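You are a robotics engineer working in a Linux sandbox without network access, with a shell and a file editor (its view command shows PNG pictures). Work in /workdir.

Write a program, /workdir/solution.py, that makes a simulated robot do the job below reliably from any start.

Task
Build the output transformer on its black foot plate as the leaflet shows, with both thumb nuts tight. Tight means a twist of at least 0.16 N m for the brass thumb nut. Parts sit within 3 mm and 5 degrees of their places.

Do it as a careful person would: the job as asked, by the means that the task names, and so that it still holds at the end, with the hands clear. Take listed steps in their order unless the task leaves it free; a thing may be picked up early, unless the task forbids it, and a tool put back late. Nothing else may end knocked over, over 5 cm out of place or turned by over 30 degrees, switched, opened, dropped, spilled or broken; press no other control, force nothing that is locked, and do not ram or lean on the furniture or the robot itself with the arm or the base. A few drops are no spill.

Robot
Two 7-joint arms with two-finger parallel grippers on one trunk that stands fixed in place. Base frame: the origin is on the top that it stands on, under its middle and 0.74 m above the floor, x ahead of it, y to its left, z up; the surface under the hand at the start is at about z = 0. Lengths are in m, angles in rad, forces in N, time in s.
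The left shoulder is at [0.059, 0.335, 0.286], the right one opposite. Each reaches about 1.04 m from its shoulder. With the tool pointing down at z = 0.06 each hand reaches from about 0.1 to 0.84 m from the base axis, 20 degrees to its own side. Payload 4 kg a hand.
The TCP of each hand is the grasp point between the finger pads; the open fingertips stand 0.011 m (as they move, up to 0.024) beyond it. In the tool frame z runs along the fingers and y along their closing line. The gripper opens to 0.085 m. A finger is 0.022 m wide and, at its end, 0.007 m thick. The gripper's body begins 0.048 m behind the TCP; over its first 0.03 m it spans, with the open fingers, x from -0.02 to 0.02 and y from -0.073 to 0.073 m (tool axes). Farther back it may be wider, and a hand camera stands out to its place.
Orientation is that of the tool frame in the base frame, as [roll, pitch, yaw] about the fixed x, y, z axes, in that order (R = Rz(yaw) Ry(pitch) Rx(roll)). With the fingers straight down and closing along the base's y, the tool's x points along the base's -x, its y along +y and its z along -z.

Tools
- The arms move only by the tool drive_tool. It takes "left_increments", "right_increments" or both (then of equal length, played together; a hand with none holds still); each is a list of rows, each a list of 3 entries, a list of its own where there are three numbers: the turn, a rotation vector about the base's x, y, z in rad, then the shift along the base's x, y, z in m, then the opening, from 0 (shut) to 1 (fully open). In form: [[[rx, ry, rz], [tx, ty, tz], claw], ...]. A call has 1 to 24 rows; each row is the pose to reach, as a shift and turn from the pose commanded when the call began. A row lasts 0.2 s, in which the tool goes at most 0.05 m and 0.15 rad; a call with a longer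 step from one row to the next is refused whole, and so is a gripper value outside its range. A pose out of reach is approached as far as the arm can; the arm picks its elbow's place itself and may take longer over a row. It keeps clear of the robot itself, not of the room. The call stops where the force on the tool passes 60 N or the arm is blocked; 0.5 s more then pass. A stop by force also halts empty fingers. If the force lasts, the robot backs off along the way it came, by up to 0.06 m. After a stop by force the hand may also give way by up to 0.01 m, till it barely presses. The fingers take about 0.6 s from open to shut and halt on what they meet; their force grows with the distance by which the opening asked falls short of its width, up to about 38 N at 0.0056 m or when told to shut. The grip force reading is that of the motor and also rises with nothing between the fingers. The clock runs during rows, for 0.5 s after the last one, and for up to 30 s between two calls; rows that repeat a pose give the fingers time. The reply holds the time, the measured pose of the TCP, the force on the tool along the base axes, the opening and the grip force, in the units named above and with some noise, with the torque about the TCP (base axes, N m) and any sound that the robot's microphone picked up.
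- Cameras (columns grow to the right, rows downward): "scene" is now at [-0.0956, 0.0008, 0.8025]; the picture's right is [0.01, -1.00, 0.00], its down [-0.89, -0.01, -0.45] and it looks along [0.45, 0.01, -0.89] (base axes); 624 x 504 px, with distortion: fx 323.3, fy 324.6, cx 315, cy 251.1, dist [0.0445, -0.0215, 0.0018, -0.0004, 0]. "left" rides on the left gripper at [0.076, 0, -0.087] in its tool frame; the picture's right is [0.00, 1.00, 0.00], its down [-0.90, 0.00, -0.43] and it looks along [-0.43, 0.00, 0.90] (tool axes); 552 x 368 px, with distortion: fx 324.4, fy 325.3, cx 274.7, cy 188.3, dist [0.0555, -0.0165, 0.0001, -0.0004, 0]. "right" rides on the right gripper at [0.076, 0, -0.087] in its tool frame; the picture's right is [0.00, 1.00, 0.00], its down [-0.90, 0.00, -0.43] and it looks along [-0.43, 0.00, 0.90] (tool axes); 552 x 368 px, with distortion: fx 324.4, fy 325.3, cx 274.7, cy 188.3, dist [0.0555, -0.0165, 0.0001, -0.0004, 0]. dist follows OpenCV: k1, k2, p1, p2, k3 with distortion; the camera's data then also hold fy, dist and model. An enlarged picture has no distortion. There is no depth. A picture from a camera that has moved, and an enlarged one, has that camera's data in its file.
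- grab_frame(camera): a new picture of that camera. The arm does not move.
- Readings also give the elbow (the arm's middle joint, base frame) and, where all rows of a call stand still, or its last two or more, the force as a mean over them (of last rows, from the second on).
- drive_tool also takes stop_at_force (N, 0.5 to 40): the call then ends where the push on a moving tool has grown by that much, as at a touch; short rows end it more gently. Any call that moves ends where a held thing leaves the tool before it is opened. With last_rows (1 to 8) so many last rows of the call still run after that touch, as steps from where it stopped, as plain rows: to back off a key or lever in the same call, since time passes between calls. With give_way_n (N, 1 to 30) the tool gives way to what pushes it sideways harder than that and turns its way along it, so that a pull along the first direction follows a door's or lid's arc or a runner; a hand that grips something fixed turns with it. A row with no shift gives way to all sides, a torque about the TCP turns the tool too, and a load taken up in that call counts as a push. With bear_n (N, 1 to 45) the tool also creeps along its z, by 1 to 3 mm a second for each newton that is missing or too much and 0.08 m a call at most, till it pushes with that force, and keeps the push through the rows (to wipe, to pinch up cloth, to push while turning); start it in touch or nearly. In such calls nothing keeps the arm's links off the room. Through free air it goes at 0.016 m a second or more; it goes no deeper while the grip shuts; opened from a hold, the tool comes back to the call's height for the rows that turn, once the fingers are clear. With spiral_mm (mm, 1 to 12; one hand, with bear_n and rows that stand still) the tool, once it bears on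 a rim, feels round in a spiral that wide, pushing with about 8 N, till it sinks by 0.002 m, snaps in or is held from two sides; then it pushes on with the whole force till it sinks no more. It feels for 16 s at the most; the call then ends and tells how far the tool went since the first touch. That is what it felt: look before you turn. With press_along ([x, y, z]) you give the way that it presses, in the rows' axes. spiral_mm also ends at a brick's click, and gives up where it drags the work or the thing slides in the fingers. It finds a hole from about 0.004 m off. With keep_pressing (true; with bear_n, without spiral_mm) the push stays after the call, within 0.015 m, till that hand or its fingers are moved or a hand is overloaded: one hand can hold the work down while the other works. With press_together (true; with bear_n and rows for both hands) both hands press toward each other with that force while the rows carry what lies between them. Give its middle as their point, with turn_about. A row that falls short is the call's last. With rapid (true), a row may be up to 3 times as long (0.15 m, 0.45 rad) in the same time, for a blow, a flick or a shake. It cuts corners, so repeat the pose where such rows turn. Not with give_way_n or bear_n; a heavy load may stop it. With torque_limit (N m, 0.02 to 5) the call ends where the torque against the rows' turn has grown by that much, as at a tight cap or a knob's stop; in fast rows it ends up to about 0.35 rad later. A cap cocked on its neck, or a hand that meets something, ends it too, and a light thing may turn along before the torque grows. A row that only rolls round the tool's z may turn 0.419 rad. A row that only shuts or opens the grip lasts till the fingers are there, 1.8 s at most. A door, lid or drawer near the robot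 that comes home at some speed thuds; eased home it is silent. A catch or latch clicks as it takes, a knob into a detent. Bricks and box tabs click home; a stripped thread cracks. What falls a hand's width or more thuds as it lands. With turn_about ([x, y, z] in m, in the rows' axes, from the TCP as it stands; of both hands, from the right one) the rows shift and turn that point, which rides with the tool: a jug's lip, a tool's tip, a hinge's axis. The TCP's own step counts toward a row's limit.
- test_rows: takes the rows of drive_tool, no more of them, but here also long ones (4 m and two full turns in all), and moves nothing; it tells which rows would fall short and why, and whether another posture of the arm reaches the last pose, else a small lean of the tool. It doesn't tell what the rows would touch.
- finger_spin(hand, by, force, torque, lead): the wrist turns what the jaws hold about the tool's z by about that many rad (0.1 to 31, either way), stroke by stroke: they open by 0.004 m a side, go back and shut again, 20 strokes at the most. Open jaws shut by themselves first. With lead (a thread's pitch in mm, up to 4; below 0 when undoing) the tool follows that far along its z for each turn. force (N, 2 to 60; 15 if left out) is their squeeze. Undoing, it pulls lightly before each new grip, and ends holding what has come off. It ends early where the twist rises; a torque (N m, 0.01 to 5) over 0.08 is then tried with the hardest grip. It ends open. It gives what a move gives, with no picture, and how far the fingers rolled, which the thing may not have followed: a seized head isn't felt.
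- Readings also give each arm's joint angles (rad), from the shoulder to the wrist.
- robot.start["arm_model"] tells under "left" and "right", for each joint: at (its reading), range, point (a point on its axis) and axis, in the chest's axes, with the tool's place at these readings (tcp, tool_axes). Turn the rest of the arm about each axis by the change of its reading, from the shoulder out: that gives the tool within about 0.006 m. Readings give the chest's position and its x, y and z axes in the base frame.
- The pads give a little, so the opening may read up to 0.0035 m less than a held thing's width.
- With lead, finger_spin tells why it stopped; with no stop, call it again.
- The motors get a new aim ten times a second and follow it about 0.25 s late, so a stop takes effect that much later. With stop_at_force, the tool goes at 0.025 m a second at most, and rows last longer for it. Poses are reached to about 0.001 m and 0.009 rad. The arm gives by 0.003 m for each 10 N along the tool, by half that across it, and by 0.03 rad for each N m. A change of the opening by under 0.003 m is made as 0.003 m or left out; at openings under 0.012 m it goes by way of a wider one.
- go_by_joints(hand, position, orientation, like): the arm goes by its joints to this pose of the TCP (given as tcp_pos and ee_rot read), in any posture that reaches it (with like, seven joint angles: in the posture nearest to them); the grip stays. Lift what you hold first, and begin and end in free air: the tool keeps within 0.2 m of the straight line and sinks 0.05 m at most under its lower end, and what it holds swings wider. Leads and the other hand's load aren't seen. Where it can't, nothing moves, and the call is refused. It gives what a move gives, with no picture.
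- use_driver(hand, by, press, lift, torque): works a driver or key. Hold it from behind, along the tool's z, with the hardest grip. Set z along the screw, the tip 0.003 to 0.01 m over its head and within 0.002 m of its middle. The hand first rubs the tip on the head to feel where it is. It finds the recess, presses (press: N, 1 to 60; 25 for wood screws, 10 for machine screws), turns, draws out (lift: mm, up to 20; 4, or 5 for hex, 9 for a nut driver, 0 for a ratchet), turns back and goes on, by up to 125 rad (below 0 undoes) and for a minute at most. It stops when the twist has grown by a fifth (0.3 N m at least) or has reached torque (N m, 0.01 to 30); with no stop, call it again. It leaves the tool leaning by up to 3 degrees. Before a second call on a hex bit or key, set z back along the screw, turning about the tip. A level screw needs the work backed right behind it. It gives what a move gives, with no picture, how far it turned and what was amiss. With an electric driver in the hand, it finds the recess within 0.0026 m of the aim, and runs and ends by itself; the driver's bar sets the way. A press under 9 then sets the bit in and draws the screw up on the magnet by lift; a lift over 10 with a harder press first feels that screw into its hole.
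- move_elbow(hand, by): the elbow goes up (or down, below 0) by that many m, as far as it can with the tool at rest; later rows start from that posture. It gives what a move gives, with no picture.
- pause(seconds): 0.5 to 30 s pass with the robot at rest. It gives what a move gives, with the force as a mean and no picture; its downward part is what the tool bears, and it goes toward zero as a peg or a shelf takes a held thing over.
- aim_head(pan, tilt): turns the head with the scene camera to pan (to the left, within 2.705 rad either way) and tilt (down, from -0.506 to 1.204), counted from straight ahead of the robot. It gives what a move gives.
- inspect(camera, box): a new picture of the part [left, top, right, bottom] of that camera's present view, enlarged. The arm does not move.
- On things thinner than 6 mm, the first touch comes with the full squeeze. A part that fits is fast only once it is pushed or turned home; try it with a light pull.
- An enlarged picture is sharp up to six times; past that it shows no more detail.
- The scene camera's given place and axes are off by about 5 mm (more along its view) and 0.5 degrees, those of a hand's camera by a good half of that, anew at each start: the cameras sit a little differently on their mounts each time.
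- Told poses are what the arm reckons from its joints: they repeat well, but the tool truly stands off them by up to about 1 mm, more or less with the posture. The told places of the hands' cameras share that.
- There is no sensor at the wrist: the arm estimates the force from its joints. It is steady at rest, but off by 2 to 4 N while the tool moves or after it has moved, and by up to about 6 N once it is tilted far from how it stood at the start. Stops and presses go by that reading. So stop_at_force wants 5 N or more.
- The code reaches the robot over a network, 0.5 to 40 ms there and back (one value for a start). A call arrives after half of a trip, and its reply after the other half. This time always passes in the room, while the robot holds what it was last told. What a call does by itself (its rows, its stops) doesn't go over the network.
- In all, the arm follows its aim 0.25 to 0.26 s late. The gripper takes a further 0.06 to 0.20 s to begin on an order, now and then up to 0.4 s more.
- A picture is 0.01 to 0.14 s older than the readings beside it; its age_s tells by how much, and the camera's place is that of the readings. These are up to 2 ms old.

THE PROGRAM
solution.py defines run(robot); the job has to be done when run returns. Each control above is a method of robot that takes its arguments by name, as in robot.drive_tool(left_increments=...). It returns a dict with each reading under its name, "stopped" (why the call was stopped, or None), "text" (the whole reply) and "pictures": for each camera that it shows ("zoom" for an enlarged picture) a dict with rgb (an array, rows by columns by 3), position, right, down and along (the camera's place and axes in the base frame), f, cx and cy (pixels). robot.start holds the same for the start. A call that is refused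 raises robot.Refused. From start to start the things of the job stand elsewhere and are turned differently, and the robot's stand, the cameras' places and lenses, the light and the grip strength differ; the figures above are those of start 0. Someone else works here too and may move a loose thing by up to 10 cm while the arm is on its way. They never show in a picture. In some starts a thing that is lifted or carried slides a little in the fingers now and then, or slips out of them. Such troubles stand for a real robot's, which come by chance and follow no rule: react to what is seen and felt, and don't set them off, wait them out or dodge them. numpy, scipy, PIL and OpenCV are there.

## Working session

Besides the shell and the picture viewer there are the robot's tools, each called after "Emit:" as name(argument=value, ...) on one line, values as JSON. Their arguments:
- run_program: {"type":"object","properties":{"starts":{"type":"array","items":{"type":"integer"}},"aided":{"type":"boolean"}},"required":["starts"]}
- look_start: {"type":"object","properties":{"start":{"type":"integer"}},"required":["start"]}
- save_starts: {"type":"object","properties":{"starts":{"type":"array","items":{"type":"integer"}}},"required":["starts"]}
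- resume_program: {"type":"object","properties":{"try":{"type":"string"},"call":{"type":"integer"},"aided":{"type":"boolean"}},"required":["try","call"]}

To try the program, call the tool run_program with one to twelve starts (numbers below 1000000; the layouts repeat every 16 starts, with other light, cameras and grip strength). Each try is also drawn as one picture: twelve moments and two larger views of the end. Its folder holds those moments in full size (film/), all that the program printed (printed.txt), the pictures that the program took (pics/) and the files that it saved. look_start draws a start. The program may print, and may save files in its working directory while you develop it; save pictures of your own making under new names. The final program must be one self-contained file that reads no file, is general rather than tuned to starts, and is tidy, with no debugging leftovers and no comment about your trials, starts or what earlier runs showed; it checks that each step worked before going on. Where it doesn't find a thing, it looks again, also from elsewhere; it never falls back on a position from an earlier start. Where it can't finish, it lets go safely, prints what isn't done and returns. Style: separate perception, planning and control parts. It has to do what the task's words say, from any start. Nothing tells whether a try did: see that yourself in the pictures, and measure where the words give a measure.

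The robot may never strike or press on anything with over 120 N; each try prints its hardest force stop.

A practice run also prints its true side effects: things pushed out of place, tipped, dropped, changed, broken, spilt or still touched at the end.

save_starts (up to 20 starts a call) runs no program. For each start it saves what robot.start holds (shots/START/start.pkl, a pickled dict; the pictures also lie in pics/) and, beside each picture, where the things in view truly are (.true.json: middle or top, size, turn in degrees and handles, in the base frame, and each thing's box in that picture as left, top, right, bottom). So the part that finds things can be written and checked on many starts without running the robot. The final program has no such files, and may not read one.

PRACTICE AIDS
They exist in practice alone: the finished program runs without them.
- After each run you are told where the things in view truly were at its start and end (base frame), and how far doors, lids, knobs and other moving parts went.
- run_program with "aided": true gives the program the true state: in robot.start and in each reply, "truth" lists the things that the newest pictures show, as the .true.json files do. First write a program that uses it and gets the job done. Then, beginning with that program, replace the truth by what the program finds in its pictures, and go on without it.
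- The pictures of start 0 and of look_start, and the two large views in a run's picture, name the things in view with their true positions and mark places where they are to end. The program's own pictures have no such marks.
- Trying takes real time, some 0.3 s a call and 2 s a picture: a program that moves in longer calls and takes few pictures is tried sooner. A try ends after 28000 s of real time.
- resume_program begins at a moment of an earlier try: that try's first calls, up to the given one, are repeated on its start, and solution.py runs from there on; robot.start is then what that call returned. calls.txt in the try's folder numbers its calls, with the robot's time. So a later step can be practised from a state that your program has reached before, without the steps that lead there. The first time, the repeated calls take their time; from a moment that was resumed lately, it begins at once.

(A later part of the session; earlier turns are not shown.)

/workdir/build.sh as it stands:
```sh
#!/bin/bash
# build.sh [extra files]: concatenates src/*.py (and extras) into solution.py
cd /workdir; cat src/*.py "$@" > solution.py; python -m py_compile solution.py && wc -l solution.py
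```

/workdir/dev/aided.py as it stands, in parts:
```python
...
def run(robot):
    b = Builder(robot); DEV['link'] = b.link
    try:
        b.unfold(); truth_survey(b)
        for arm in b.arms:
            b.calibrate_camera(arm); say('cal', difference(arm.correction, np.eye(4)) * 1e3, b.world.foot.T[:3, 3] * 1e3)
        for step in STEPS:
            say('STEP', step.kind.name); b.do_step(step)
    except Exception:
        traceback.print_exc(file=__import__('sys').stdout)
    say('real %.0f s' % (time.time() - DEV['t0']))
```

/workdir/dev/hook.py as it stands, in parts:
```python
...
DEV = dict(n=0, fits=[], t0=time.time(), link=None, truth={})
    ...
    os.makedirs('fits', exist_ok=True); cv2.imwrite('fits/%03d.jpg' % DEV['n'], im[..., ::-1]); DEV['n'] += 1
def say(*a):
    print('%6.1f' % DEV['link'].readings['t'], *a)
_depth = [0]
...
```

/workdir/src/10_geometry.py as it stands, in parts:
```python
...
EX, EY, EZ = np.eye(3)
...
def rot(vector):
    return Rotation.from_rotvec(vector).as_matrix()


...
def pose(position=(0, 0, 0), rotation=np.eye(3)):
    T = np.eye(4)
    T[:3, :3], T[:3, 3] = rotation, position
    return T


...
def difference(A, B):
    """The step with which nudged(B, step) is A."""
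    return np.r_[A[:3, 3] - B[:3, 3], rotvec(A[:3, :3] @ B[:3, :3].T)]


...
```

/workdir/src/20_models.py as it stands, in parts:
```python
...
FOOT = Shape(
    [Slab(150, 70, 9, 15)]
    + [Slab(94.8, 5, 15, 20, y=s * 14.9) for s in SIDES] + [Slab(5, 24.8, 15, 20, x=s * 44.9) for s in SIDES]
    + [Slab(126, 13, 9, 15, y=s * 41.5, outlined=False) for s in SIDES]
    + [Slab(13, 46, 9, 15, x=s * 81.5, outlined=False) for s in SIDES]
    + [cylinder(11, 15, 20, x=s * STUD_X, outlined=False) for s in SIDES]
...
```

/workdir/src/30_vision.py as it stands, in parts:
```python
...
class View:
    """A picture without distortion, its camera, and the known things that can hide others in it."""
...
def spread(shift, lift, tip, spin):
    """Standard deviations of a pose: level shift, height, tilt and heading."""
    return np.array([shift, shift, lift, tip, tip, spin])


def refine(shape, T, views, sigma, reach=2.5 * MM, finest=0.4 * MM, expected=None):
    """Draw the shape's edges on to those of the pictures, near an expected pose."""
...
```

Emit:
run_program(starts=[0], aided=true)

```text
start 0: the program ran to its end; ended at 65 s after 31 calls; force stops 0; side effects: none; picture: runs/009_start0/film.png
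truly, at the start (base frame, m): three-legged core middle [0.301, 0.184, 0.037], turned 155.0 degrees; insulating washer middle [0.225, -0.317, 0.024], turned -90.0 degrees; red coil middle [0.531, 0.235, 0.006], turned -120.0 degrees; insulating washer middle [0.31, -0.317, 0.024], turned -90.0 degrees; yellow coil middle [0.054, 0.202, 0.006], turned 60.0 degrees; insulating washer middle [0.395, -0.317, 0.024], turned -90.0 degrees; red coil middle [0.317, 0.263, 0.013], turned 103.0 degrees; core bar middle [0.162, -0.055, 0.014], turned 52.0 degrees; steel clamp middle [0.385, 0.035, 0.022], turned -90.0 degrees; ceramic spacer middle [0.336, 0.036, 0.017], turned -176.0 degrees; ceramic spacer middle [0.263, 0.045, 0.017], turned 64.0 degrees; brown terminal board middle [0.385, -0.145, 0.028], turned -90.0 degrees; brass thumb nut middle [0.154, -0.154, 0.007], turned 141.0 degrees; brass thumb nut middle [0.337, -0.173, 0.016], turned -123.0 degrees; transformer leaflet middle [0.581, -0.075, 0.133], turned -92.0 degrees; bulged capacitor middle [0.2, 0.36, 0.035], turned -90.0 degrees
truly, at the end (base frame, m): three-legged core middle [0.301, 0.184, 0.037], turned 155.0 degrees; insulating washer middle [0.225, -0.317, 0.024], turned -90.0 degrees; red coil middle [0.531, 0.235, 0.006], turned -120.0 degrees; insulating washer middle [0.31, -0.317, 0.024], turned -90.0 degrees; yellow coil middle [0.054, 0.202, 0.006], turned 60.0 degrees; red coil middle [0.317, 0.263, 0.013], turned 103.0 degrees; core bar middle [0.162, -0.055, 0.014], turned 52.0 degrees; steel clamp middle [0.385, 0.035, 0.022], turned -90.0 degrees; ceramic spacer middle [0.336, 0.036, 0.017], turned -176.0 degrees; ceramic spacer middle [0.263, 0.045, 0.017], turned 64.0 degrees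; brown terminal board middle [0.385, -0.145, 0.028], turned -90.0 degrees; brass thumb nut middle [0.154, -0.154, 0.007], turned 141.0 degrees; brass thumb nut middle [0.337, -0.173, 0.016], turned -123.0 degrees; bulged capacitor middle [0.2, 0.36, 0.035], turned -90.0 degrees; small plywood block middle [0.2, 0.36, 0.009], turned -90.0 degrees; steel thumb nut middle [0.195, 0.483, 0.119], turned -90.0 degrees
 [-4.88  4.42  6.59  1.63  5.41  1.12] 0.2s
  60.6      [27] go_by_joints r  [212.5 -35.7 242.2] F [-0.4, 1.0, -1.2] w 0.0853 q3 -0.05 
  60.6    locate #14 q0.67 n436 at [244.62 -55.92   5.05] moved [-5.6   0.69  5.78 -2.72  1.5  -1.1 ] 0.3s
  60.6    refine #15 q0.81 n504 at [249.82 -54.24   0.21] moved [ 0.07  0.13 -0.43  0.22  0.47  0.17] 0.1s
  60.6    refine #16 q0.76 n437 at [249.89 -54.46   0.87] moved [ 0.14 -0.09  0.23  0.85 -0.37 -0.27] 0.1s
  60.6    refine #17 q0.79 n521 at [249.61 -54.48   0.89] moved [-0.14 -0.11  0.24  0.16 -0.37  0.14] 0.1s
  60.6    refine #18 q0.82 n455 at [249.57 -54.34   0.69] moved [-0.18  0.03  0.04  0.12  0.48 -0.02] 0.0s
  60.6    refine #19 q0.66 n431 at [249.9  -54.26   0.52] moved [ 0.15  0.11 -0.13 -1.12 -1.16 -1.46] 0.0s
  60.6 cal [ 2.32  0.6   5.77 -0.85  5.37 -0.58] [249.75 -54.37   0.65]
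  60.6 STEP core
  60.6    plan core 1 ('right', 'cost 0.13', 'tilt 0', 'yaw 155', 'open 36', array([ 0.  ,  0.  , 20.12])) 0.1s
  64.4      [29] go_by_joints r  [319.9 224.9 164.3] F [1.7, 1.1, -0.3] w 0.0853 q3 -0.02 
  65.1      [30] drive_tool r  [319.9 224.8 164.9] F [1.5, 1.1, -0.9] w 0.0853 q3 -0.02 
  65.1    follow #20 q0.96 n374 at [300.57 184.56  37.53] moved [-0.43  0.56  0.53 -1.21  1.25  4.43] 0.1s
Traceback (most recent call last):
  File "solution.py", line 1523, in run
    say('STEP', step.kind.name); b.do_step(step)
                                 ~~~~~~~~~^^^^^^
  File "solution.py", line 1425, in do_step
    arm = self.take(part, reference.T @ seat, shunned)
  File "solution.py", line 1247, in take
    grip, planned = self.choose_grip(part, seat, shunned), part.T
                    ~~~~~~~~~~~~~~~~^^^^^^^^^^^^^^^^^^^^^
  File "solution.py", line 1223, in choose_grip
    grip = planner.plan(part, [seat], kind.lean, shunned)
  File "solution.py", line 1487, in _plan_logged
    t = time.time(); g = _plan(self, part, goals, lean, shunned)
                         ~~~~~^^^^^^^^^^^^^^^^^^^^^^^^^^^^^^^^^^
  File "solution.py", line 880, in plan
    for cost, R, width in sorted(self.orientations(part, goals, lean), key=lambda item: item[0]):
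                          ~~~~~~^^^^^^^^^^^^^^^^^^^^^^^^^^^^^^^^^^^^^^^^^^^^^^^^^^^^^^^^^^^^^^^^
  File "solution.py", line 911, in orientations
    taking, giving = angle_between(z, -EZ), math.acos(min(1.0, (downs @ (R.T @ z)).max()))
                                            ~~~~~~~~~^^^^^^^^^^^^^^^^^^^^^^^^^^^^^^^^^^^^^
ValueError: math domain error
  65.1 real 30 s
```

```bash
cd /workdir; sed -i 's/math.acos(min(1.0, (downs @ (R.T @ z)).max()))/math.acos(np.clip((downs @ (R.T @ z)).max(), -1, 1))/' src/45_planner.py
python - <<'E'
p='dev/hook.py'; s=open(p).read()
s=s.replace('''def say(*a):
    print('%6.1f' % DEV['link'].readings['t'], *a)''','''import builtins
def say(*a):
    with open('log.txt', 'a') as f: builtins.print('%6.1f' % DEV['link'].readings['t'], *a, file=f)
def print(*a, **k):
    say(*a); builtins.print(*[str(x)[:110] for x in a])''')
open(p,'w').write(s)
p='dev/aided.py'; s=open(p).read()
s=s.replace("traceback.print_exc(file=__import__('sys').stdout)","say(traceback.format_exc()); print(traceback.format_exc().splitlines()[-1])")
open(p,'w').write(s)
E
cat > dev/fits.py <<'E'
# fits.py RUN cols n1 n2 a-b ... -> /tmp/a.png
import sys,cv2,numpy as np,glob
run=sorted(glob.glob('/workdir/runs/'+sys.argv[1]+'*'))[0]; cols=int(sys.argv[2]); ns=[]
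for a in sys.argv[3:]:
    ns+=list(range(int(a.split('-')[0]),int(a.split('-')[-1])+1))
ims=[cv2.imread(run+'/fits/%03d.jpg'%n) for n in ns]; ims=[cv2.resize(i,(480,320)) for i in ims if i is not None]
while len(ims)%cols: ims.append(ims[0]*0)
im=np.vstack([np.hstack(ims[i:i+cols]) for i in range(0,len(ims),cols)])
if im.shape[1]>1600: im=cv2.resize(im,None,fx=1600/im.shape[1],fy=1600/im.shape[1],interpolation=cv2.INTER_AREA)
cv2.imwrite('/tmp/a.png',im)
E
./build.sh dev/hook.py dev/aided.py
```

```text
1529 solution.py
```

Emit:
run_program(starts=[0], aided=true)

```text
start 0: the program ran to its end; ended at 229 s after 175 calls; force stops 0; side effects: none; picture: runs/010_start0/film.png
truly, at the start (base frame, m): three-legged core middle [0.301, 0.184, 0.037], turned 155.0 degrees; insulating washer middle [0.225, -0.317, 0.024], turned -90.0 degrees; red coil middle [0.531, 0.235, 0.006], turned -120.0 degrees; insulating washer middle [0.31, -0.317, 0.024], turned -90.0 degrees; yellow coil middle [0.054, 0.202, 0.006], turned 60.0 degrees; insulating washer middle [0.395, -0.317, 0.024], turned -90.0 degrees; red coil middle [0.317, 0.263, 0.013], turned 103.0 degrees; core bar middle [0.162, -0.055, 0.014], turned 52.0 degrees; steel clamp middle [0.385, 0.035, 0.022], turned -90.0 degrees; ceramic spacer middle [0.336, 0.036, 0.017], turned -176.0 degrees; ceramic spacer middle [0.263, 0.045, 0.017], turned 64.0 degrees; brown terminal board middle [0.385, -0.145, 0.028], turned -90.0 degrees; brass thumb nut middle [0.154, -0.154, 0.007], turned 141.0 degrees; brass thumb nut middle [0.337, -0.173, 0.016], turned -123.0 degrees; transformer leaflet middle [0.581, -0.075, 0.133], turned -92.0 degrees; bulged capacitor middle [0.2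, 0.36, 0.035], turned -90.0 degrees
truly, at the end (base frame, m): three-legged core middle [0.25, -0.055, 0.043], turned 90.0 degrees; insulating washer middle [0.251, -0.056, 0.03], turned -90.0 degrees; red coil middle [0.531, 0.235, 0.006], turned -120.0 degrees; insulating washer middle [0.349, 0.179, 0.01], turned -90.0 degrees; yellow coil middle [0.054, 0.202, 0.006], turned 60.0 degrees; insulating washer middle [0.395, -0.317, 0.024], turned -90.0 degrees; red coil middle [0.25, -0.056, 0.037], turned 90.0 degrees; core bar middle [0.162, -0.055, 0.014], turned 52.0 degrees; steel clamp middle [0.385, 0.035, 0.022], turned -90.0 degrees; ceramic spacer middle [0.336, 0.036, 0.017], turned -176.0 degrees; ceramic spacer middle [0.263, 0.045, 0.017], turned 64.0 degrees; brown terminal board middle [0.385, -0.145, 0.028], turned -90.0 degrees; brass thumb nut middle [0.154, -0.154, 0.007], turned 141.0 degrees; brass thumb nut middle [0.337, -0.173, 0.016], turned -123.0 degrees; bulged capacitor middle [0.2, 0.36, 0.035], turned -90.0 degrees; small plywood block middle [0.2, 0.36, 0.009], turned -90.0 degrees
   seated core 0.85 [ 0.61  0.14 -0.35 -0.64  0.77  1.42]
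   seated washer 0.68 [  0.23  -0.24   0.12  -4.38 -12.07   3.77]
   seated red coil 0.68 [ 0.19 -0.03 -0.91 22.87 28.81 -0.07]
<run_path>.Setback: there is no way to grip the washer
```

```bash
cd /workdir; awk '/STEP core/{f=1} f' runs/010_start0/log.txt | cut -c1-200
```

```text
  60.2 STEP core
  60.2    plan core 1 ('right', 'cost 0.13', 'tilt 0', 'yaw 155', 'open 36', array([ 0.  ,  0.  , 20.12])) 0.1s
  64.0      [29] go_by_joints r  [320.1 224.8 164.7] F [0.4, 0.6, -0.4] w 0.0853 q3 -0.02 
  64.7      [30] drive_tool r  [320.2 224.7 165.3] F [0.4, 0.7, -0.4] w 0.0853 q3 -0.02 
  64.7    follow #20 q0.96 n373 at [300.55 184.73  37.13] moved [-0.45  0.73  0.13 -0.94  1.32  3.99] 0.1s
  64.7    plan core 1 ('right', 'cost 0.10', 'tilt 0', 'yaw 155', 'open 36', array([ 0.  ,  0.  , 20.12])) 0.0s
  66.0      [32] drive_tool r  [300.5 185.  117.3] F [0.0, 1.1, -0.8] w 0.0853 q3 -0.01 
  66.0    follow #21 q0.99 n202 at [300.53 184.18  38.  ] moved [-0.01 -0.55  0.88  0.6  -0.21  0.19] 0.1s
  66.0    follow #22 q0.67 n398 at [300.71 184.32  37.83] moved [ 0.17  0.14 -0.17  6.39 -3.    1.34] 0.5s
  66.0    plan core 1 ('right', 'cost 0.09', 'tilt 0', 'yaw 155', 'open 36', array([ 0.  ,  0.  , 20.12])) 0.0s
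  67.4      [34] drive_tool r  [300.6 184.6 118. ] F [0.5, 1.2, -0.2] w 0.0853 q3 -0.01 
  67.4    follow #23 q0.98 n212 at [300.33 184.7   37.31] moved [-0.21  0.53 -0.69 -0.31 -0.36 -0.19] 0.1s
  67.4    follow #24 q0.56 n229 at [300.6  184.24  37.96] moved [ 0.28 -0.46  0.65  1.88 -0.79  1.28] 0.4s
  67.4    plan core 1 ('right', 'cost 0.08', 'tilt 0', 'yaw 155', 'open 36', array([ 0.  ,  0.  , 20.12])) 0.1s
  68.7      [36] drive_tool r  [300.5 184.5 116.8] F [0.6, 1.3, -0.2] w 0.0853 q3 -0.01 
  68.7    follow #25 q0.99 n202 at [300.49 184.66  37.21] moved [ 0.16 -0.04 -0.1   0.86  1.5   0.06] 0.1s
  68.7    follow #26 q0.99 n415 at [300.4  184.68  37.26] moved [-0.09  0.02  0.05 -0.48 -0.2  -0.05] 0.1s
  70.4      [38] drive_tool r  [300.6 184.7  87.7] F [1.1, 0.5, -0.4] w 0.0363 q3 -0.02 
  72.3      [39] drive_tool r {'stop_at_force': 9} [300.  184.4  57.4] F [1.4, 1.0, -0.5] w 0.0363 q3 -0.02 
  73.4      [40] drive_tool r  [300.  184.3  57.4] F [1.3, 0.8, -0.1] w 0.0239 q3 -0.02 
  74.3      [41] drive_tool r  [299.9 184.5  77.8] F [1.2, 0.3, -6.7] w 0.0239 q3 -0.02 
  75.9      [42] drive_tool r  [300.3 184.6 190.8] F [0.9, 0.6, -6.7] w 0.0239 q3 -0.02 
  75.9    find_in_hand #27 q0.94 n168 at [-0.16  0.46 20.4 ] moved [-0.04  0.46  0.26  0.82 -1.26 -0.66] 0.0s
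  79.1      [44] go_by_joints r  [310.9 -72.7 190.6] F [0.1, 0.4, -6.9] w 0.0239 q3 0.02 
  79.8      [45] drive_tool r  [309.8 -72.7 190.4] F [0.8, 0.8, -6.5] w 0.0239 q3 0.02 
  81.5      [47] go_by_joints r  [185.5 -72.9 190.3] F [1.4, -0.4, -5.9] w 0.0239 q3 -0.10 
  82.2      [48] drive_tool r  [185.8 -72.7 190.4] F [1.6, -0.4, -6.1] w 0.0239 q3 -0.10 
  82.2    refine #28 q0.74 n718 at [249.56 -54.65   0.85] moved [-0.09 -0.2   0.72 -0.41 -0.04 -0.03] 0.1s
  82.2    find_in_hand #30 q0.94 n169 at [ 0.32  0.24 19.64] moved [ 0.48 -0.22 -0.75 -0.79 -2.19  0.65] 0.0s
  83.6      [51] drive_tool r  [250.4 -55.  189.8] F [1.5, 1.0, -6.8] w 0.0239 q3 0.02 
  85.7      [52] drive_tool r  [248.5 -55.   70.8] F [0.3, 0.5, -6.8] w 0.0239 q3 -0.01 
  85.7    find_in_hand #31 q0.83 n148 at [ 0.41  0.67 19.6 ] moved [ 0.09  0.43 -0.04  0.11  1.79  0.76] 0.0s
  86.5      [54] drive_tool r  [248.2 -55.   71.3] F [1.8, 0.8, -7.0] w 0.0239 q3 0.00 
  86.5    find_in_hand #32 q0.84 n149 at [ 0.42  0.74 19.72] moved [ 0.01  0.07  0.11  0.23  0.03 -0.6 ] 0.0s
  87.2      [56] drive_tool r  [249.3 -55.   71.3] F [1.0, 1.1, -5.9] w 0.0239 q3 -0.01 
  87.2    find_in_hand #33 q0.86 n154 at [ 0.29  0.44 19.9 ] moved [-0.13 -0.3   0.18 -0.03  0.14  0.28] 0.0s
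  88.0      [58] drive_tool r  [249.2 -55.   71.2] F [0.9, 0.9, -6.0] w 0.0239 q3 -0.01 
  88.0    find_in_hand #34 q0.82 n148 at [ 0.26  0.46 19.74] moved [-0.03  0.02 -0.15 -0.18 -0.46 -0.5 ] 0.0s
  88.8      [60] drive_tool r  [248.1 -54.3  70.4] F [0.0, 0.9, -6.6] w 0.0239 q3 0.00 
  90.3      [61] drive_tool r {'stop_at_force': 7} [249.1 -55.   63.5] F [0.7, -0.1, -6.8] w 0.0239 q3 -0.01 
  91.8      [62] drive_tool r  [249.4 -54.9  63.8] F [1.0, 0.6, -1.1] w 0.0304 q3 -0.01 
  92.9      [63] drive_tool r  [249.3 -55.   83.6] F [0.5, 0.9, -0.1] w 0.0304 q3 -0.01 
  94.2      [64] drive_tool r  [249.7 -54.9 166.3] F [0.4, 0.6, -1.0] w 0.0304 q3 0.01 
  95.7      [65] drive_tool r  [249.4 -54.4 166.1] F [0.5, 1.0, -1.3] w 0.0853 q3 0.01 
  96.8      [66] drive_tool r  [304.8 -79.3 165.8] F [0.9, 1.0, -1.3] w 0.0853 q3 0.04 
  98.5      [68] go_by_joints r  [191.8 -79.6 166. ] F [1.0, 1.6, -0.9] w 0.0853 q3 -0.06 
  99.2      [69] drive_tool r  [192.3 -79.4 165.9] F [1.2, 1.6, -0.9] w 0.0853 q3 -0.06 
  99.2    refine #35 q0.85 n555 at [250.15 -54.5   43.51] moved [ 0.61  0.14 -0.35 -0.64  0.77  1.42] 0.1s
  99.2    seated core 0.85 [ 0.61  0.14 -0.35 -0.64  0.77  1.42]
  99.2 STEP washer
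  99.2    plan washer 1 ('left', 'cost 0.23', 'tilt 0', 'yaw -90', 'open 60', array([ 0. ,  0. , 16.3])) 0.1s
 102.9      [71] go_by_joints r  [ 470.4 -287.3  559.2] F [0.2, 0.1, -2.7] w 0.0853 q3 0.02 
 104.6      [72] go_by_joints l  [389.8 363.5 599.6] F [0.2, 0.3, -2.3] w 0.0853 q3 0.01 
 107.9      [73] go_by_joints l  [485.   52.2 448.4] F [-0.4, -1.0, -0.8] w 0.0853 q3 -0.02 
 111.1      [74] go_by_joints l  [ 245.2 -240.9  200.5] F [-1.4, -0.1, 0.8] w 0.0853 q3 -0.03 
 113.1      [75] go_by_joints l  [ 270.3 -317.2  160.6] F [-2.4, -0.9, 1.4] w 0.0853 q3 -0.02 
 113.8      [76] drive_tool l  [ 270.2 -317.   160.6] F [-2.4, -0.9, 1.2] w 0.0853 q3 -0.02 
 113.8    follow #37 q0.97 n223 at [ 224.58 -318.49   23.84] moved [-0.42 -1.49 -0.16 -0.41 -0.07  0.62] 0.1s
 113.8    plan washer 1 ('left', 'cost 0.11', 'tilt 0', 'yaw -90', 'open 60', array([ 0. , -0. , 16.3])) 0.1s
 115.3      [78] drive_tool l  [ 223.9 -318.7  100.2] F [-1.3, -0.6, 0.6] w 0.0853 q3 -0.03 
 115.3    follow #38 q0.89 n200 at [ 224.6  -318.35   23.87] moved [ 0.02  0.14  0.02 -1.29  0.22  0.21] 0.1s
 115.3    follow #39 q0.93 n422 at [ 224.61 -318.46   23.99] moved [ 0.01 -0.11  0.13 -1.1  -0.05  0.17] 0.1s
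 116.4      [80] drive_tool l  [ 225.2 -317.8   70.2] F [-3.1, -0.7, 2.2] w 0.0605 q3 -0.03 
 118.1      [81] drive_tool l {'stop_at_force': 9} [ 224.9 -318.5   40.6] F [-1.2, -0.3, 1.7] w 0.0605 q3 -0.04 
 119.8      [82] drive_tool l  [ 224.9 -318.4   40.2] F [-1.1, -0.4, 1.7] w 0.048 q3 -0.04 
 121.0      [83] drive_tool l  [ 224.9 -319.    60.6] F [-2.5, -2.7, 0.1] w 0.048 q3 -0.04 
 122.5      [84] drive_tool l  [ 224.7 -318.7  164.1] F [-1.4, -0.8, 0.6] w 0.048 q3 -0.04 
 122.5    find_in_hand #40 q0.74 n164 at [-0.52 -0.03 15.79] moved [-0.49 -0.03 -0.42  3.54 -0.96 -0.41] 0.0s
 126.7      [86] go_by_joints l  [204.6 -19.2 163.7] F [-1.9, -1.5, 1.4] w 0.048 q3 -0.04 
 127.4      [87] drive_tool l  [204.8 -20.  163.5] F [-1.9, -1.4, 0.8] w 0.048 q3 -0.04 
 128.8      [89] drive_tool l  [295.5 -19.5 163.2] F [-1.4, -1.0, -0.4] w 0.048 q3 -0.02 
 128.8    refine #41 q0.89 n506 at [250.59 -56.23  42.04] moved [ 0.44 -1.73 -1.46  1.16 -1.69 -0.19] 0.1s
 128.8    find_in_hand #43 q0.78 n164 at [-0.58 -0.23 15.79] moved [-0.05 -0.19 -0.01  1.57  0.92 -0.25] 0.0s
 130.2      [92] drive_tool l  [250.2 -56.8 164.6] F [-2.5, 1.3, 1.4] w 0.048 q3 -0.04 
 131.7      [93] drive_tool l  [250.7 -56.6  88.9] F [-2.1, -0.8, 0.3] w 0.048 q3 -0.01 
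 131.7    find_in_hand #44 q0.75 n158 at [-0.68 -0.26 15.81] moved [-0.11 -0.04  0.02 -1.62  0.38  0.06] 0.0s
 132.5      [95] drive_tool l  [250.5 -57.5  89.3] F [-2.2, -0.6, 0.7] w 0.048 q3 -0.01 
 132.5    find_in_hand #45 q0.75 n158 at [-0.36 -0.13 16.  ] moved [ 0.32  0.14  0.19  0.65  0.15 -0.86] 0.0s
 133.3      [97] drive_tool l  [250.1 -56.4  89.6] F [-1.6, -0.2, 1.7] w 0.048 q3 -0.02 
 133.3    find_in_hand #46 q0.82 n173 at [-0.38 -0.13 16.  ] moved [-0.02  0.    0.   -0.04 -0.36  3.02] 0.0s
 134.1      [99] drive_tool l  [251.2 -56.4  89.7] F [-2.0, -0.8, 1.3] w 0.048 q3 -0.01 
 134.1    find_in_hand #47 q0.71 n158 at [-0.48 -0.01 16.18] moved [-0.1   0.11  0.17  1.29 -0.5  -0.97] 0.0s
 134.9      [101] drive_tool l  [251.2 -56.5  89.8] F [-2.0, -0.8, 1.3] w 0.048 q3 -0.01 
 136.6      [102] drive_tool l {'stop_at_force': 7} [250.1 -56.6  80.8] F [-2.2, -0.7, 0.3] w 0.048 q3 -0.02 
 138.9      [103] drive_tool l {'stop_at_force': 7} [250.9 -57.2  45.8] F [-0.4, 0.4, 2.6] w 0.048 q3 -0.02 
 140.0      [104] drive_tool l  [250.8 -57.1  44.9] F [-0.3, -0.4, 0.9] w 0.0542 q3 -0.02 
 140.9      [105] drive_tool l  [250.6 -56.7  65.2] F [-2.6, 0.0, -1.2] w 0.0542 q3 -0.02 
 142.5      [106] drive_tool l  [251.5 -56.8 163. ] F [-1.2, -0.2, -0.9] w 0.0542 q3 -0.04 
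 143.4      [107] drive_tool l  [251.5 -56.7 163. ] F [-1.2, -0.2, -1.0] w 0.0853 q3 -0.04 
 144.5      [108] drive_tool l  [204.8 -19.9 162.8] F [0.0, -0.5, -1.1] w 0.0853 q3 -0.06 
 145.9      [110] drive_tool l  [295.  -19.2 162.5] F [-2.2, -0.7, 0.8] w 0.0853 q3 -0.01 
 145.9    refine #48 q0.68 n182 at [250.84 -56.47  29.16] moved [  0.23  -0.24   0.12  -4.38 -12.07   3.77] 0.1s
 145.9    seated washer 0.68 [  0.23  -0.24   0.12  -4.38 -12.07   3.77]
 145.9 STEP red coil
 145.9    plan red coil 1 ('right', 'cost 0.40', 'tilt 0', 'yaw 103', 'open 60', array([ 0. ,  0. , 18.8])) 0.5s
 149.9      [112] go_by_joints l  [470.  370.5 558.8] F [1.2, 0.6, 0.9] w 0.0853 q3 0.02 
 154.6      [113] go_by_joints r  [360.7 272.8 161.9] F [0.6, 0.1, -1.0] w 0.0853 q3 -0.02 
 156.0      [114] drive_tool r  [361.1 273.  160.8] F [-0.2, 0.5, -1.4] w 0.0853 q3 -0.02 
 156.0    follow #50 q0.88 n223 at [315.99 262.59  12.53] moved [  -1.01   -0.41   -0.47 -252.03   39.14  -14.95] 0.1s
 156.0    plan red coil 1 ('left', 'cost 0.54', 'tilt 15', 'yaw -77', 'open 60', array([ 0. ,  0. , 18.8])) 0.4s
 160.4      [116] go_by_joints r  [ 469.8 -287.8  558.8] F [-0.5, 0.0, -1.9] w 0.0853 q3 0.03 
 164.3      [117] go_by_joints l  [275.  273.5 166.1] F [-2.0, 0.4, 1.8] w 0.0853 q3 0.04 
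 165.1      [118] drive_tool l  [275.1 273.5 166. ] F [-1.9, 0.4, 1.9] w 0.0853 q3 0.04 
 165.1    follow #51 q0.85 n281 at [317.51 262.04  12.01] moved [  1.52  -0.55  -0.52  10.14 -43.79   8.8 ] 0.1s
 165.1    plan red coil 1 ('left', 'cost 0.54', 'tilt 14', 'yaw -77', 'open 60', array([-0. ,  0. , 18.8])) 0.3s
 166.8      [120] drive_tool l  [316.7 280.3  88.2] F [-3.3, -0.9, 2.1] w 0.0853 q3 -0.02 
 166.8    follow #52 q0.78 n219 at [316.93 262.18  12.46] moved [-0.58  0.14  0.45  1.98  2.38  0.73] 0.1s
 166.8    follow #53 q0.65 n400 at [317.06 261.86  13.72] moved [  0.13  -0.32   1.26  -9.39 -19.05  -1.61] 0.7s
 168.6      [122] drive_tool l  [315.8 274.3  61.2] F [-1.7, -0.9, 1.9] w 0.0605 q3 -0.17 
 170.5      [123] drive_tool l {'stop_at_force': 9} [317.1 266.7  31.5] F [-2.2, -0.1, 1.2] w 0.0605 q3 -0.33 
 171.9      [124] drive_tool l  [317.2 266.8  31.9] F [-1.3, -0.6, 0.8] w 0.048 q3 -0.32 
 173.0      [125] drive_tool l  [317.6 266.   52.8] F [-1.8, -0.8, -0.2] w 0.048 q3 -0.21 
 174.5      [126] drive_tool l  [317.4 266.6 171.6] F [-2.7, -0.2, -1.2] w 0.048 q3 0.02 
 174.5    find_in_hand #54 q0.84 n225 at [-0.37 -0.11 20.18] moved [ -0.53  -0.11   1.35 -13.94 -12.89  -6.7 ] 0.0s
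 175.4      [128] drive_tool l  [317.4 266.6 174.6] F [-3.9, -1.9, -1.0] w 0.048 q3 0.02 
 178.1      [129] go_by_joints l  [302.8 127.7 171.3] F [-2.9, -0.1, 0.2] w 0.048 q3 -0.06 
 180.7      [130] go_by_joints l  [200.4 -19.2 167.8] F [-1.9, -0.2, -0.6] w 0.048 q3 0.02 
 181.4      [131] drive_tool l  [200.6 -21.  167.8] F [-1.8, 0.9, -1.1] w 0.048 q3 0.03 
 182.7      [133] drive_tool l  [294.3 -18.5 167.2] F [-3.2, -2.0, -0.1] w 0.048 q3 0.04 
 182.7    refine #55 q0.67 n356 at [250.13 -56.5   42.05] moved [-0.46 -0.27  0.01 -2.58  2.07 -0.37] 0.1s
 182.7    find_in_hand #57 q0.78 n208 at [-0.36  0.23 23.13] moved [ 0.01  0.34  2.95 10.91 25.33  2.74] 0.0s
 184.0      [136] drive_tool l  [249.4 -57.7 170.4] F [-0.9, -0.1, 0.0] w 0.048 q3 0.02 
 185.5      [137] drive_tool l  [250.5 -56.3 101.6] F [-3.6, -1.5, 1.2] w 0.048 q3 0.03 
 185.5    find_in_hand #58 q0.86 n230 at [-0.51 -0.17 22.91] moved [ -0.15  -0.4   -0.22   0.33 -17.47  -0.58] 0.0s
 186.4      [139] drive_tool l  [250.  -57.5 101.6] F [-2.2, -1.0, 0.6] w 0.048 q3 0.03 
 186.4    find_in_hand #59 q0.86 n230 at [-0.58  0.28 23.03] moved [-0.07  0.45  0.12  0.76 -0.85  0.29] 0.0s
 187.4      [141] drive_tool l  [250.2 -56.4 100.7] F [-2.8, 0.1, 0.1] w 0.048 q3 0.03 
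 187.4    find_in_hand #60 q0.85 n228 at [-0.1  -0.1  23.05] moved [ 0.47 -0.38  0.02 -1.29  1.48  0.87] 0.0s
 188.2      [143] drive_tool l  [249.9 -56.5 101.4] F [-1.6, 0.1, 0.5] w 0.048 q3 0.03 
 188.2    find_in_hand #61 q0.81 n217 at [-0.39 -0.08 23.07] moved [-0.29  0.02  0.02  1.16  0.1   0.06] 0.0s
 188.9      [145] drive_tool l  [249.9 -56.2 101. ] F [-1.0, 1.2, 0.6] w 0.048 q3 0.02 
 190.7      [146] drive_tool l {'stop_at_force': 7} [250.  -57.   92.4] F [-0.3, 0.9, 1.3] w 0.048 q3 0.03 
 193.0      [147] drive_tool l {'stop_at_force': 7} [250.1 -57.   59. ] F [-3.1, -0.2, 1.3] w 0.048 q3 0.02 
 193.9      [148] drive_tool l  [250.1 -57.   57.8] F [-2.4, -1.8, 1.3] w 0.0539 q3 0.02 
 194.8      [149] drive_tool l  [250.3 -57.   78.5] F [-3.2, -1.2, -0.8] w 0.0539 q3 0.02 
 196.1      [150] drive_tool l  [250.3 -56.9 162.8] F [-2.7, 1.7, -0.6] w 0.0539 q3 0.04 
 197.3      [151] drive_tool l  [250.1 -57.  162.7] F [-2.7, 1.7, -0.7] w 0.0853 q3 0.04 
 198.4      [152] drive_tool l  [203.2 -17.9 162.5] F [-2.5, -0.6, 0.5] w 0.0853 q3 0.02 
 199.8      [154] drive_tool l  [294.8 -19.5 162.6] F [-2.3, -0.4, 0.7] w 0.0853 q3 0.04 
 199.8    refine #62 q0.68 n261 at [250.32 -56.55  34.64] moved [ 0.19 -0.03 -0.91 22.87 28.81 -0.07] 0.1s
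 199.8    seated red coil 0.68 [ 0.19 -0.03 -0.91 22.87 28.81 -0.07]
 199.8 STEP washer
 199.8    plan washer 1 ('right', 'cost 0.51', 'tilt 0', 'yaw 90', 'open 60', array([ 0. ,  0. , 16.3])) 0.7s
 204.2      [156] go_by_joints l  [469.6 370.  559.2] F [0.4, 0.5, -0.7] w 0.0853 q3 0.02 
 207.4      [157] go_by_joints r  [ 354.6 -317.3  160.7] F [0.5, 1.2, -0.6] w 0.0853 q3 0.05 
 208.1      [158] drive_tool r  [ 354.6 -317.4  160.6] F [-0.3, 1.1, 0.4] w 0.0853 q3 0.05 
 208.1    follow #64 q0.98 n226 at [ 310.32 -316.47   24.64] moved [ 0.32  0.53  0.64 -0.72  0.11  2.74] 0.1s
 208.1    plan washer 1 ('right', 'cost 0.45', 'tilt 0', 'yaw 90', 'open 60', array([ 0. ,  0. , 16.3])) 0.3s
 209.8      [160] drive_tool r  [ 310.3 -316.1  101.5] F [0.0, -0.9, -0.7] w 0.0853 q3 -0.01 
 209.8    follow #65 q0.88 n197 at [ 310.69 -316.56   24.83] moved [ 0.37 -0.09  0.19  1.2  -0.18  0.13] 0.1s
 209.8    follow #66 q0.87 n398 at [ 310.6  -316.29   25.38] moved [-0.09  0.27  0.54  4.48 -1.2   0.06] 0.1s
 211.0      [162] drive_tool r  [ 310.6 -316.9   71.2] F [0.9, 0.4, 0.3] w 0.0605 q3 -0.02 
 212.7      [163] drive_tool r {'stop_at_force': 9} [ 310.6 -316.    41.3] F [0.4, 0.3, -0.4] w 0.0605 q3 -0.02 
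 214.3      [164] drive_tool r  [ 310.6 -316.    41.5] F [0.3, 0.3, -0.1] w 0.048 q3 -0.02 
 215.2      [165] drive_tool r  [ 311.1 -315.6   61.4] F [0.0, -0.2, -1.0] w 0.048 q3 -0.03 
 216.8      [166] drive_tool r  [ 310.9 -315.5  164. ] F [1.2, 0.9, -2.0] w 0.048 q3 -0.05 
 216.8    find_in_hand #67 q0.79 n166 at [ 0.04  0.53 16.14] moved [  0.44   0.53   0.02 -15.61  -8.25  -2.29] 0.0s
 221.8      [168] go_by_joints r  [349.8 179.7 163.6] F [1.2, 0.0, -0.9] w 0.048 q3 -0.03 
 223.5      [169] drive_tool r  [349.8 179.5  47.3] F [0.5, -0.2, -0.4] w 0.048 q3 -0.04 
 223.5    find_in_hand #68 q0.81 n170 at [ 0.25  0.18 15.98] moved [ 0.22 -0.35 -0.16  0.33  0.3  -3.28] 0.0s
 224.3      [171] drive_tool r  [349.7 179.9  37.2] F [1.4, 1.2, 0.6] w 0.048 q3 -0.04 
 225.4      [172] drive_tool r {'stop_at_force': 7} [349.9 179.7  31.2] F [1.2, 1.3, -0.8] w 0.048 q3 -0.04 
 226.3      [173] drive_tool r  [350.  179.8  31.4] F [0.9, 1.1, -0.5] w 0.0542 q3 -0.04 
 227.4      [174] drive_tool r  [350.8 179.3  51.5] F [0.1, 0.4, -1.3] w 0.0549 q3 -0.02 
 229.1      [175] drive_tool r  [350.3 179.3 162.7] F [0.4, 1.4, -1.5] w 0.0542 q3 -0.03 
 229.1    plan washer 1 None 0.3s
 229.1    plan washer 24 None 0.7s
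 229.1 !! SETBACK there is no way to grip the washer
 229.1 Traceback (most recent call last):
  File "solution.py", line 1526, in run
    say('STEP', step.kind.name); b.do_step(step)
                                 ~~~~~~~~~^^^^^^
  File "solution.py", line 1425, in do_step
    arm = self.take(part, reference.T @ seat, shunned)
  File "solution.py", line 1247, in take
    grip, planned = self.choose_grip(part, seat, shunned), part.T
                    ~~~~~~~~~~~~~~~~^^^^^^^^^^^^^^^^^^^^^
  File "solution.py", line 1226, in choose_grip
    raise Setback(f"there is no way to grip the {kind.name}")
<run_path>.Setback: there is no way to grip the washer

 229.1 <run_path>.Setback: there is no way to grip the washer
 229.1 real 129 s
```

```bash
cd /workdir; python dev/fits.py 010 4 21 27-29 31 35 40-42 44 48 51 52 54 55 57 58 62 63 67
```

```text
(no output)
```

View /tmp/a.png

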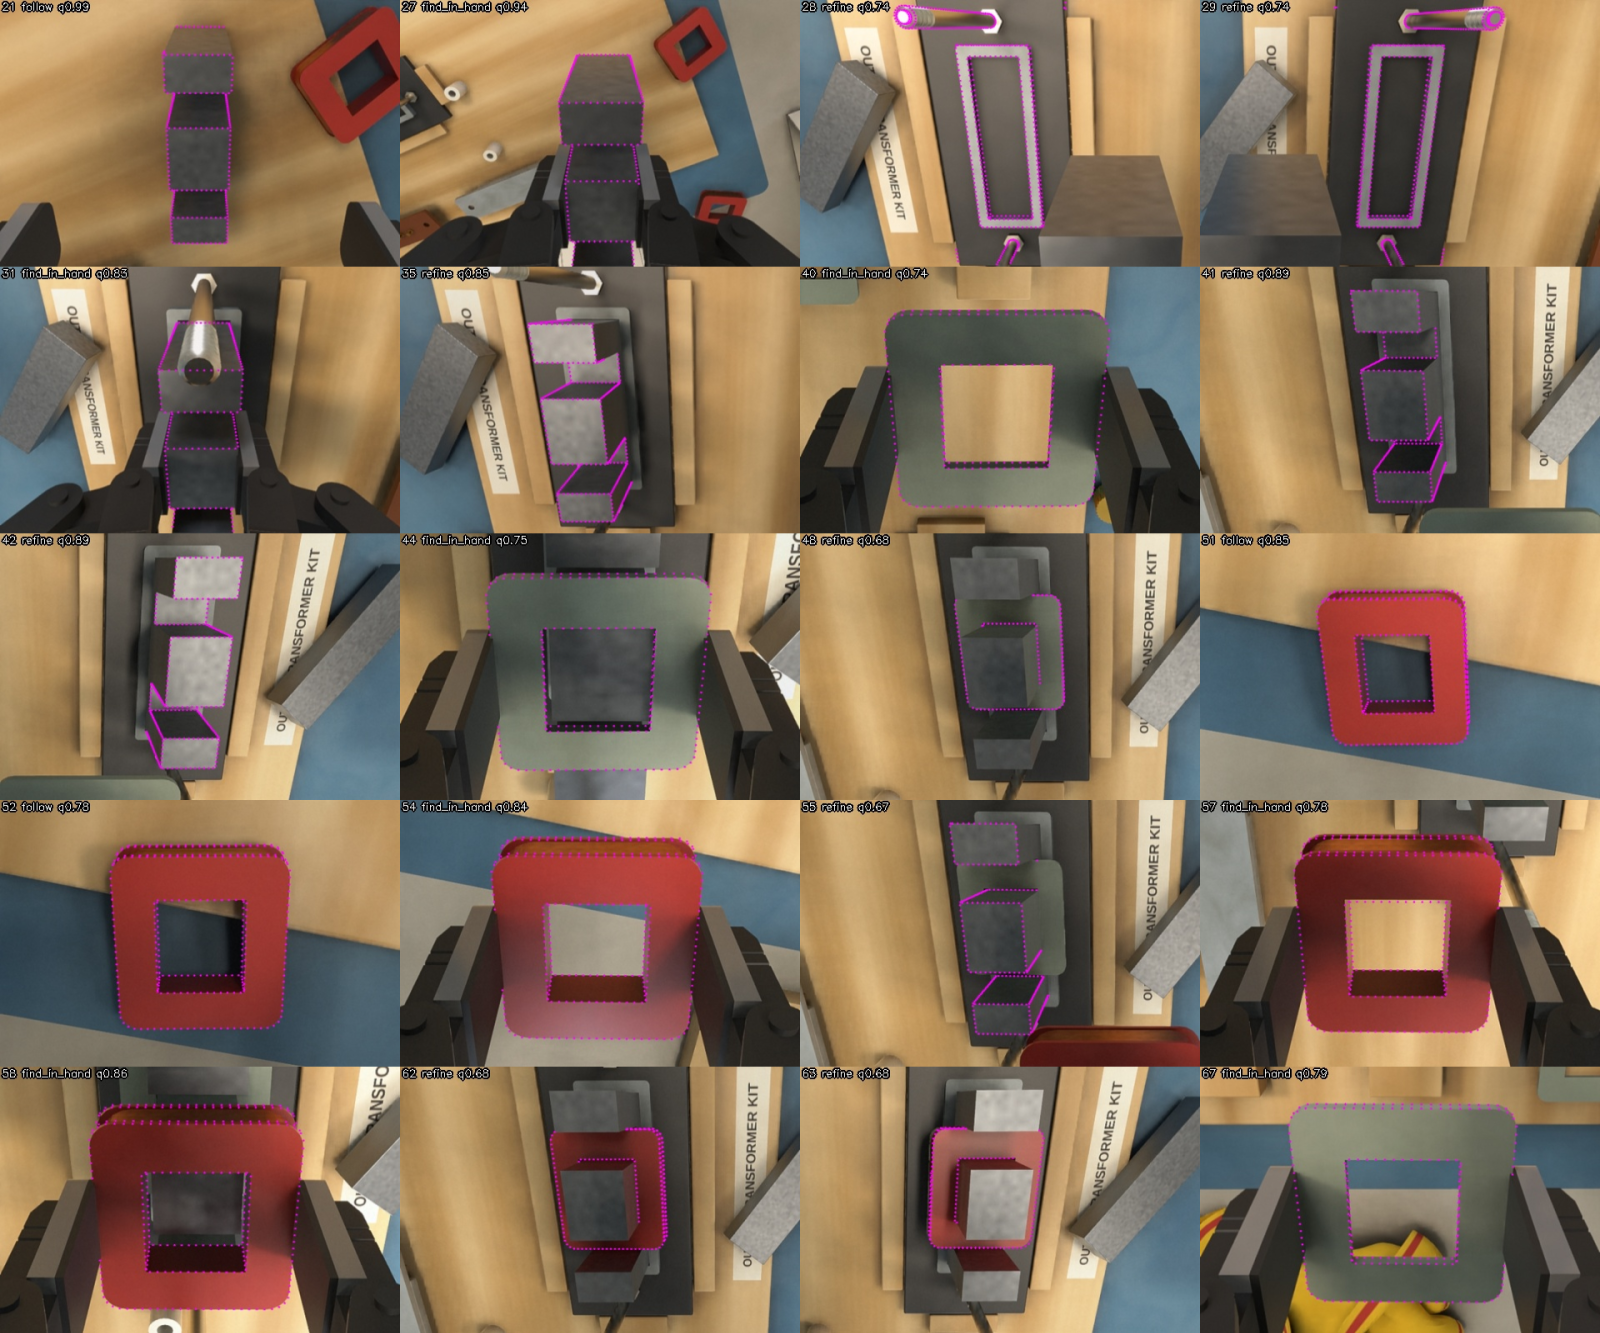

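```bash
cd /workdir; grep -n "go_by_joints" runs/010_start0/calls.txt | head -20 | cut -c1-150; cat > dev/t3.py <<'E'
def run(robot):
    F=pose([0.25,-0.055,0],rot(EZ*-math.pi/2)); C=pose([2.32e-3,.6e-3,5.77e-3],rot([-.85e-3,5.37e-3,-.58e-3]))
    r=robot.go_by_joints(hand='right',position=[0.25,-0.055,0.12],orientation=[math.pi,0,-math.pi/2])
    out=open('log.txt','w')
    def show(tag,r,pic=True):
        s=''
        if pic:
            p=robot.grab_frame(camera='right')['pictures']['right']; v=View(p,C); f=refine(FOOT,F,[v],spread(.003,.003,.002,.01))
            s='cam %s age %.2f foot %s q%.2f'%(p['position']*1e3,p['age_s'],difference(f.T,F)[[0,1,2,5]]*1e3,f.quality)
        print(tag,r['t'],np.array(r['right_tcp_pos'])*1e3,np.array(r['right_ee_rot']),s,file=out)
    np.set_printoptions(precision=3,suppress=True,linewidth=220)
    show('go',r)
    for i in range(4): show('pause',robot.pause(seconds=0.5))
    def dr(d,n=1,hold=0,**k): return robot.drive_tool(right_increments=[[[0,0,0],(np.array(d)*1e-3*min(i+1,n)/n).tolist(),1] for i in range(n+hold)],**k)
    for i in range(4): show('zero',dr([0,0,0]))
    for i in range(6): show('+x.3',dr([.3,0,0]))
    for i in range(2): show('pause',robot.pause(seconds=0.5))
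    for i in range(6): show('-x.3',dr([-.3,0,0]))
    for i in range(6): show('+y.3',dr([0,.3,0]))
    for i in range(6): show('-y.3',dr([0,-.3,0]))
    for i in range(6): show('-z2',dr([0,0,-2],2))
    for i in range(3): show('pause',robot.pause(seconds=0.5))
    for i in range(2):
        show('+z40',dr([0,0,40],3)); show('pause',robot.pause(seconds=0.5)); show('-z40',dr([0,0,-40],3));show('pause',robot.pause(seconds=0.5))
    for i in range(2):
        show('+z40h',dr([0,0,40],3,3)); show('-z40h',dr([0,0,-40],3,3))
    out.close()
E
./build.sh dev/t3.py
```

```text
3:3 5.2 s go_by_joints
4:4 9.8 s go_by_joints
7:7 13.2 s go_by_joints
8:8 15.7 s go_by_joints
10:10 18.1 s go_by_joints
12:12 23.7 s go_by_joints
14:14 28.1 s go_by_joints
16:16 30.7 s go_by_joints
18:18 34.7 s go_by_joints
19:19 47.3 s go_by_joints
21:21 49.2 s go_by_joints
23:23 53.5 s go_by_joints
25:25 57.9 s go_by_joints
27:27 60.2 s go_by_joints
29:29 64.0 s go_by_joints
44:44 79.1 s go_by_joints
47:47 81.5 s go_by_joints
68:68 98.5 s go_by_joints
71:71 102.9 s go_by_joints
72:72 104.6 s go_by_joints
1464 solution.py
```

Emit:
resume_program(try="010_start0", call=27)

```text
start 0: the program ran to its end; ended at 119 s after 112 calls; force stops 0; side effects: none; picture: runs/011_start0/film.png
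truly, at the start (base frame, m): three-legged core middle [0.301, 0.184, 0.037], turned 155.0 degrees; insulating washer middle [0.225, -0.317, 0.024], turned -90.0 degrees; red coil middle [0.531, 0.235, 0.006], turned -120.0 degrees; insulating washer middle [0.31, -0.317, 0.024], turned -90.0 degrees; yellow coil middle [0.054, 0.202, 0.006], turned 60.0 degrees; insulating washer middle [0.395, -0.317, 0.024], turned -90.0 degrees; red coil middle [0.317, 0.263, 0.013], turned 103.0 degrees; core bar middle [0.162, -0.055, 0.014], turned 52.0 degrees; steel clamp middle [0.385, 0.035, 0.022], turned -90.0 degrees; ceramic spacer middle [0.336, 0.036, 0.017], turned -176.0 degrees; ceramic spacer middle [0.263, 0.045, 0.017], turned 64.0 degrees; brown terminal board middle [0.385, -0.145, 0.028], turned -90.0 degrees; brass thumb nut middle [0.154, -0.154, 0.007], turned 141.0 degrees; brass thumb nut middle [0.337, -0.173, 0.016], turned -123.0 degrees; transformer leaflet middle [0.581, -0.075, 0.133], turned -92.0 degrees; bulged capacitor middle [0.2, 0.36, 0.035], turned -90.0 degrees
truly, at the end (base frame, m): three-legged core middle [0.301, 0.184, 0.037], turned 155.0 degrees; insulating washer middle [0.225, -0.317, 0.024], turned -90.0 degrees; red coil middle [0.531, 0.235, 0.006], turned -120.0 degrees; insulating washer middle [0.31, -0.317, 0.024], turned -90.0 degrees; yellow coil middle [0.054, 0.202, 0.006], turned 60.0 degrees; insulating washer middle [0.395, -0.317, 0.024], turned -90.0 degrees; red coil middle [0.317, 0.263, 0.013], turned 103.0 degrees; core bar middle [0.162, -0.055, 0.014], turned 52.0 degrees; steel clamp middle [0.385, 0.035, 0.022], turned -90.0 degrees; ceramic spacer middle [0.336, 0.036, 0.017], turned -176.0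 degrees; ceramic spacer middle [0.263, 0.045, 0.017], turned 64.0 degrees; brown terminal board middle [0.385, -0.145, 0.028], turned -90.0 degrees; brass thumb nut middle [0.154, -0.154, 0.007], turned 141.0 degrees; black foot plate middle [0.25, -0.055, 0.063], turned -90.0 degrees; transformer kit board middle [0.31, -0.055, 0.012], turned -90.0 degrees; transformer leaflet middle [0.581, -0.075, 0.133], turned -92.0 degrees
```

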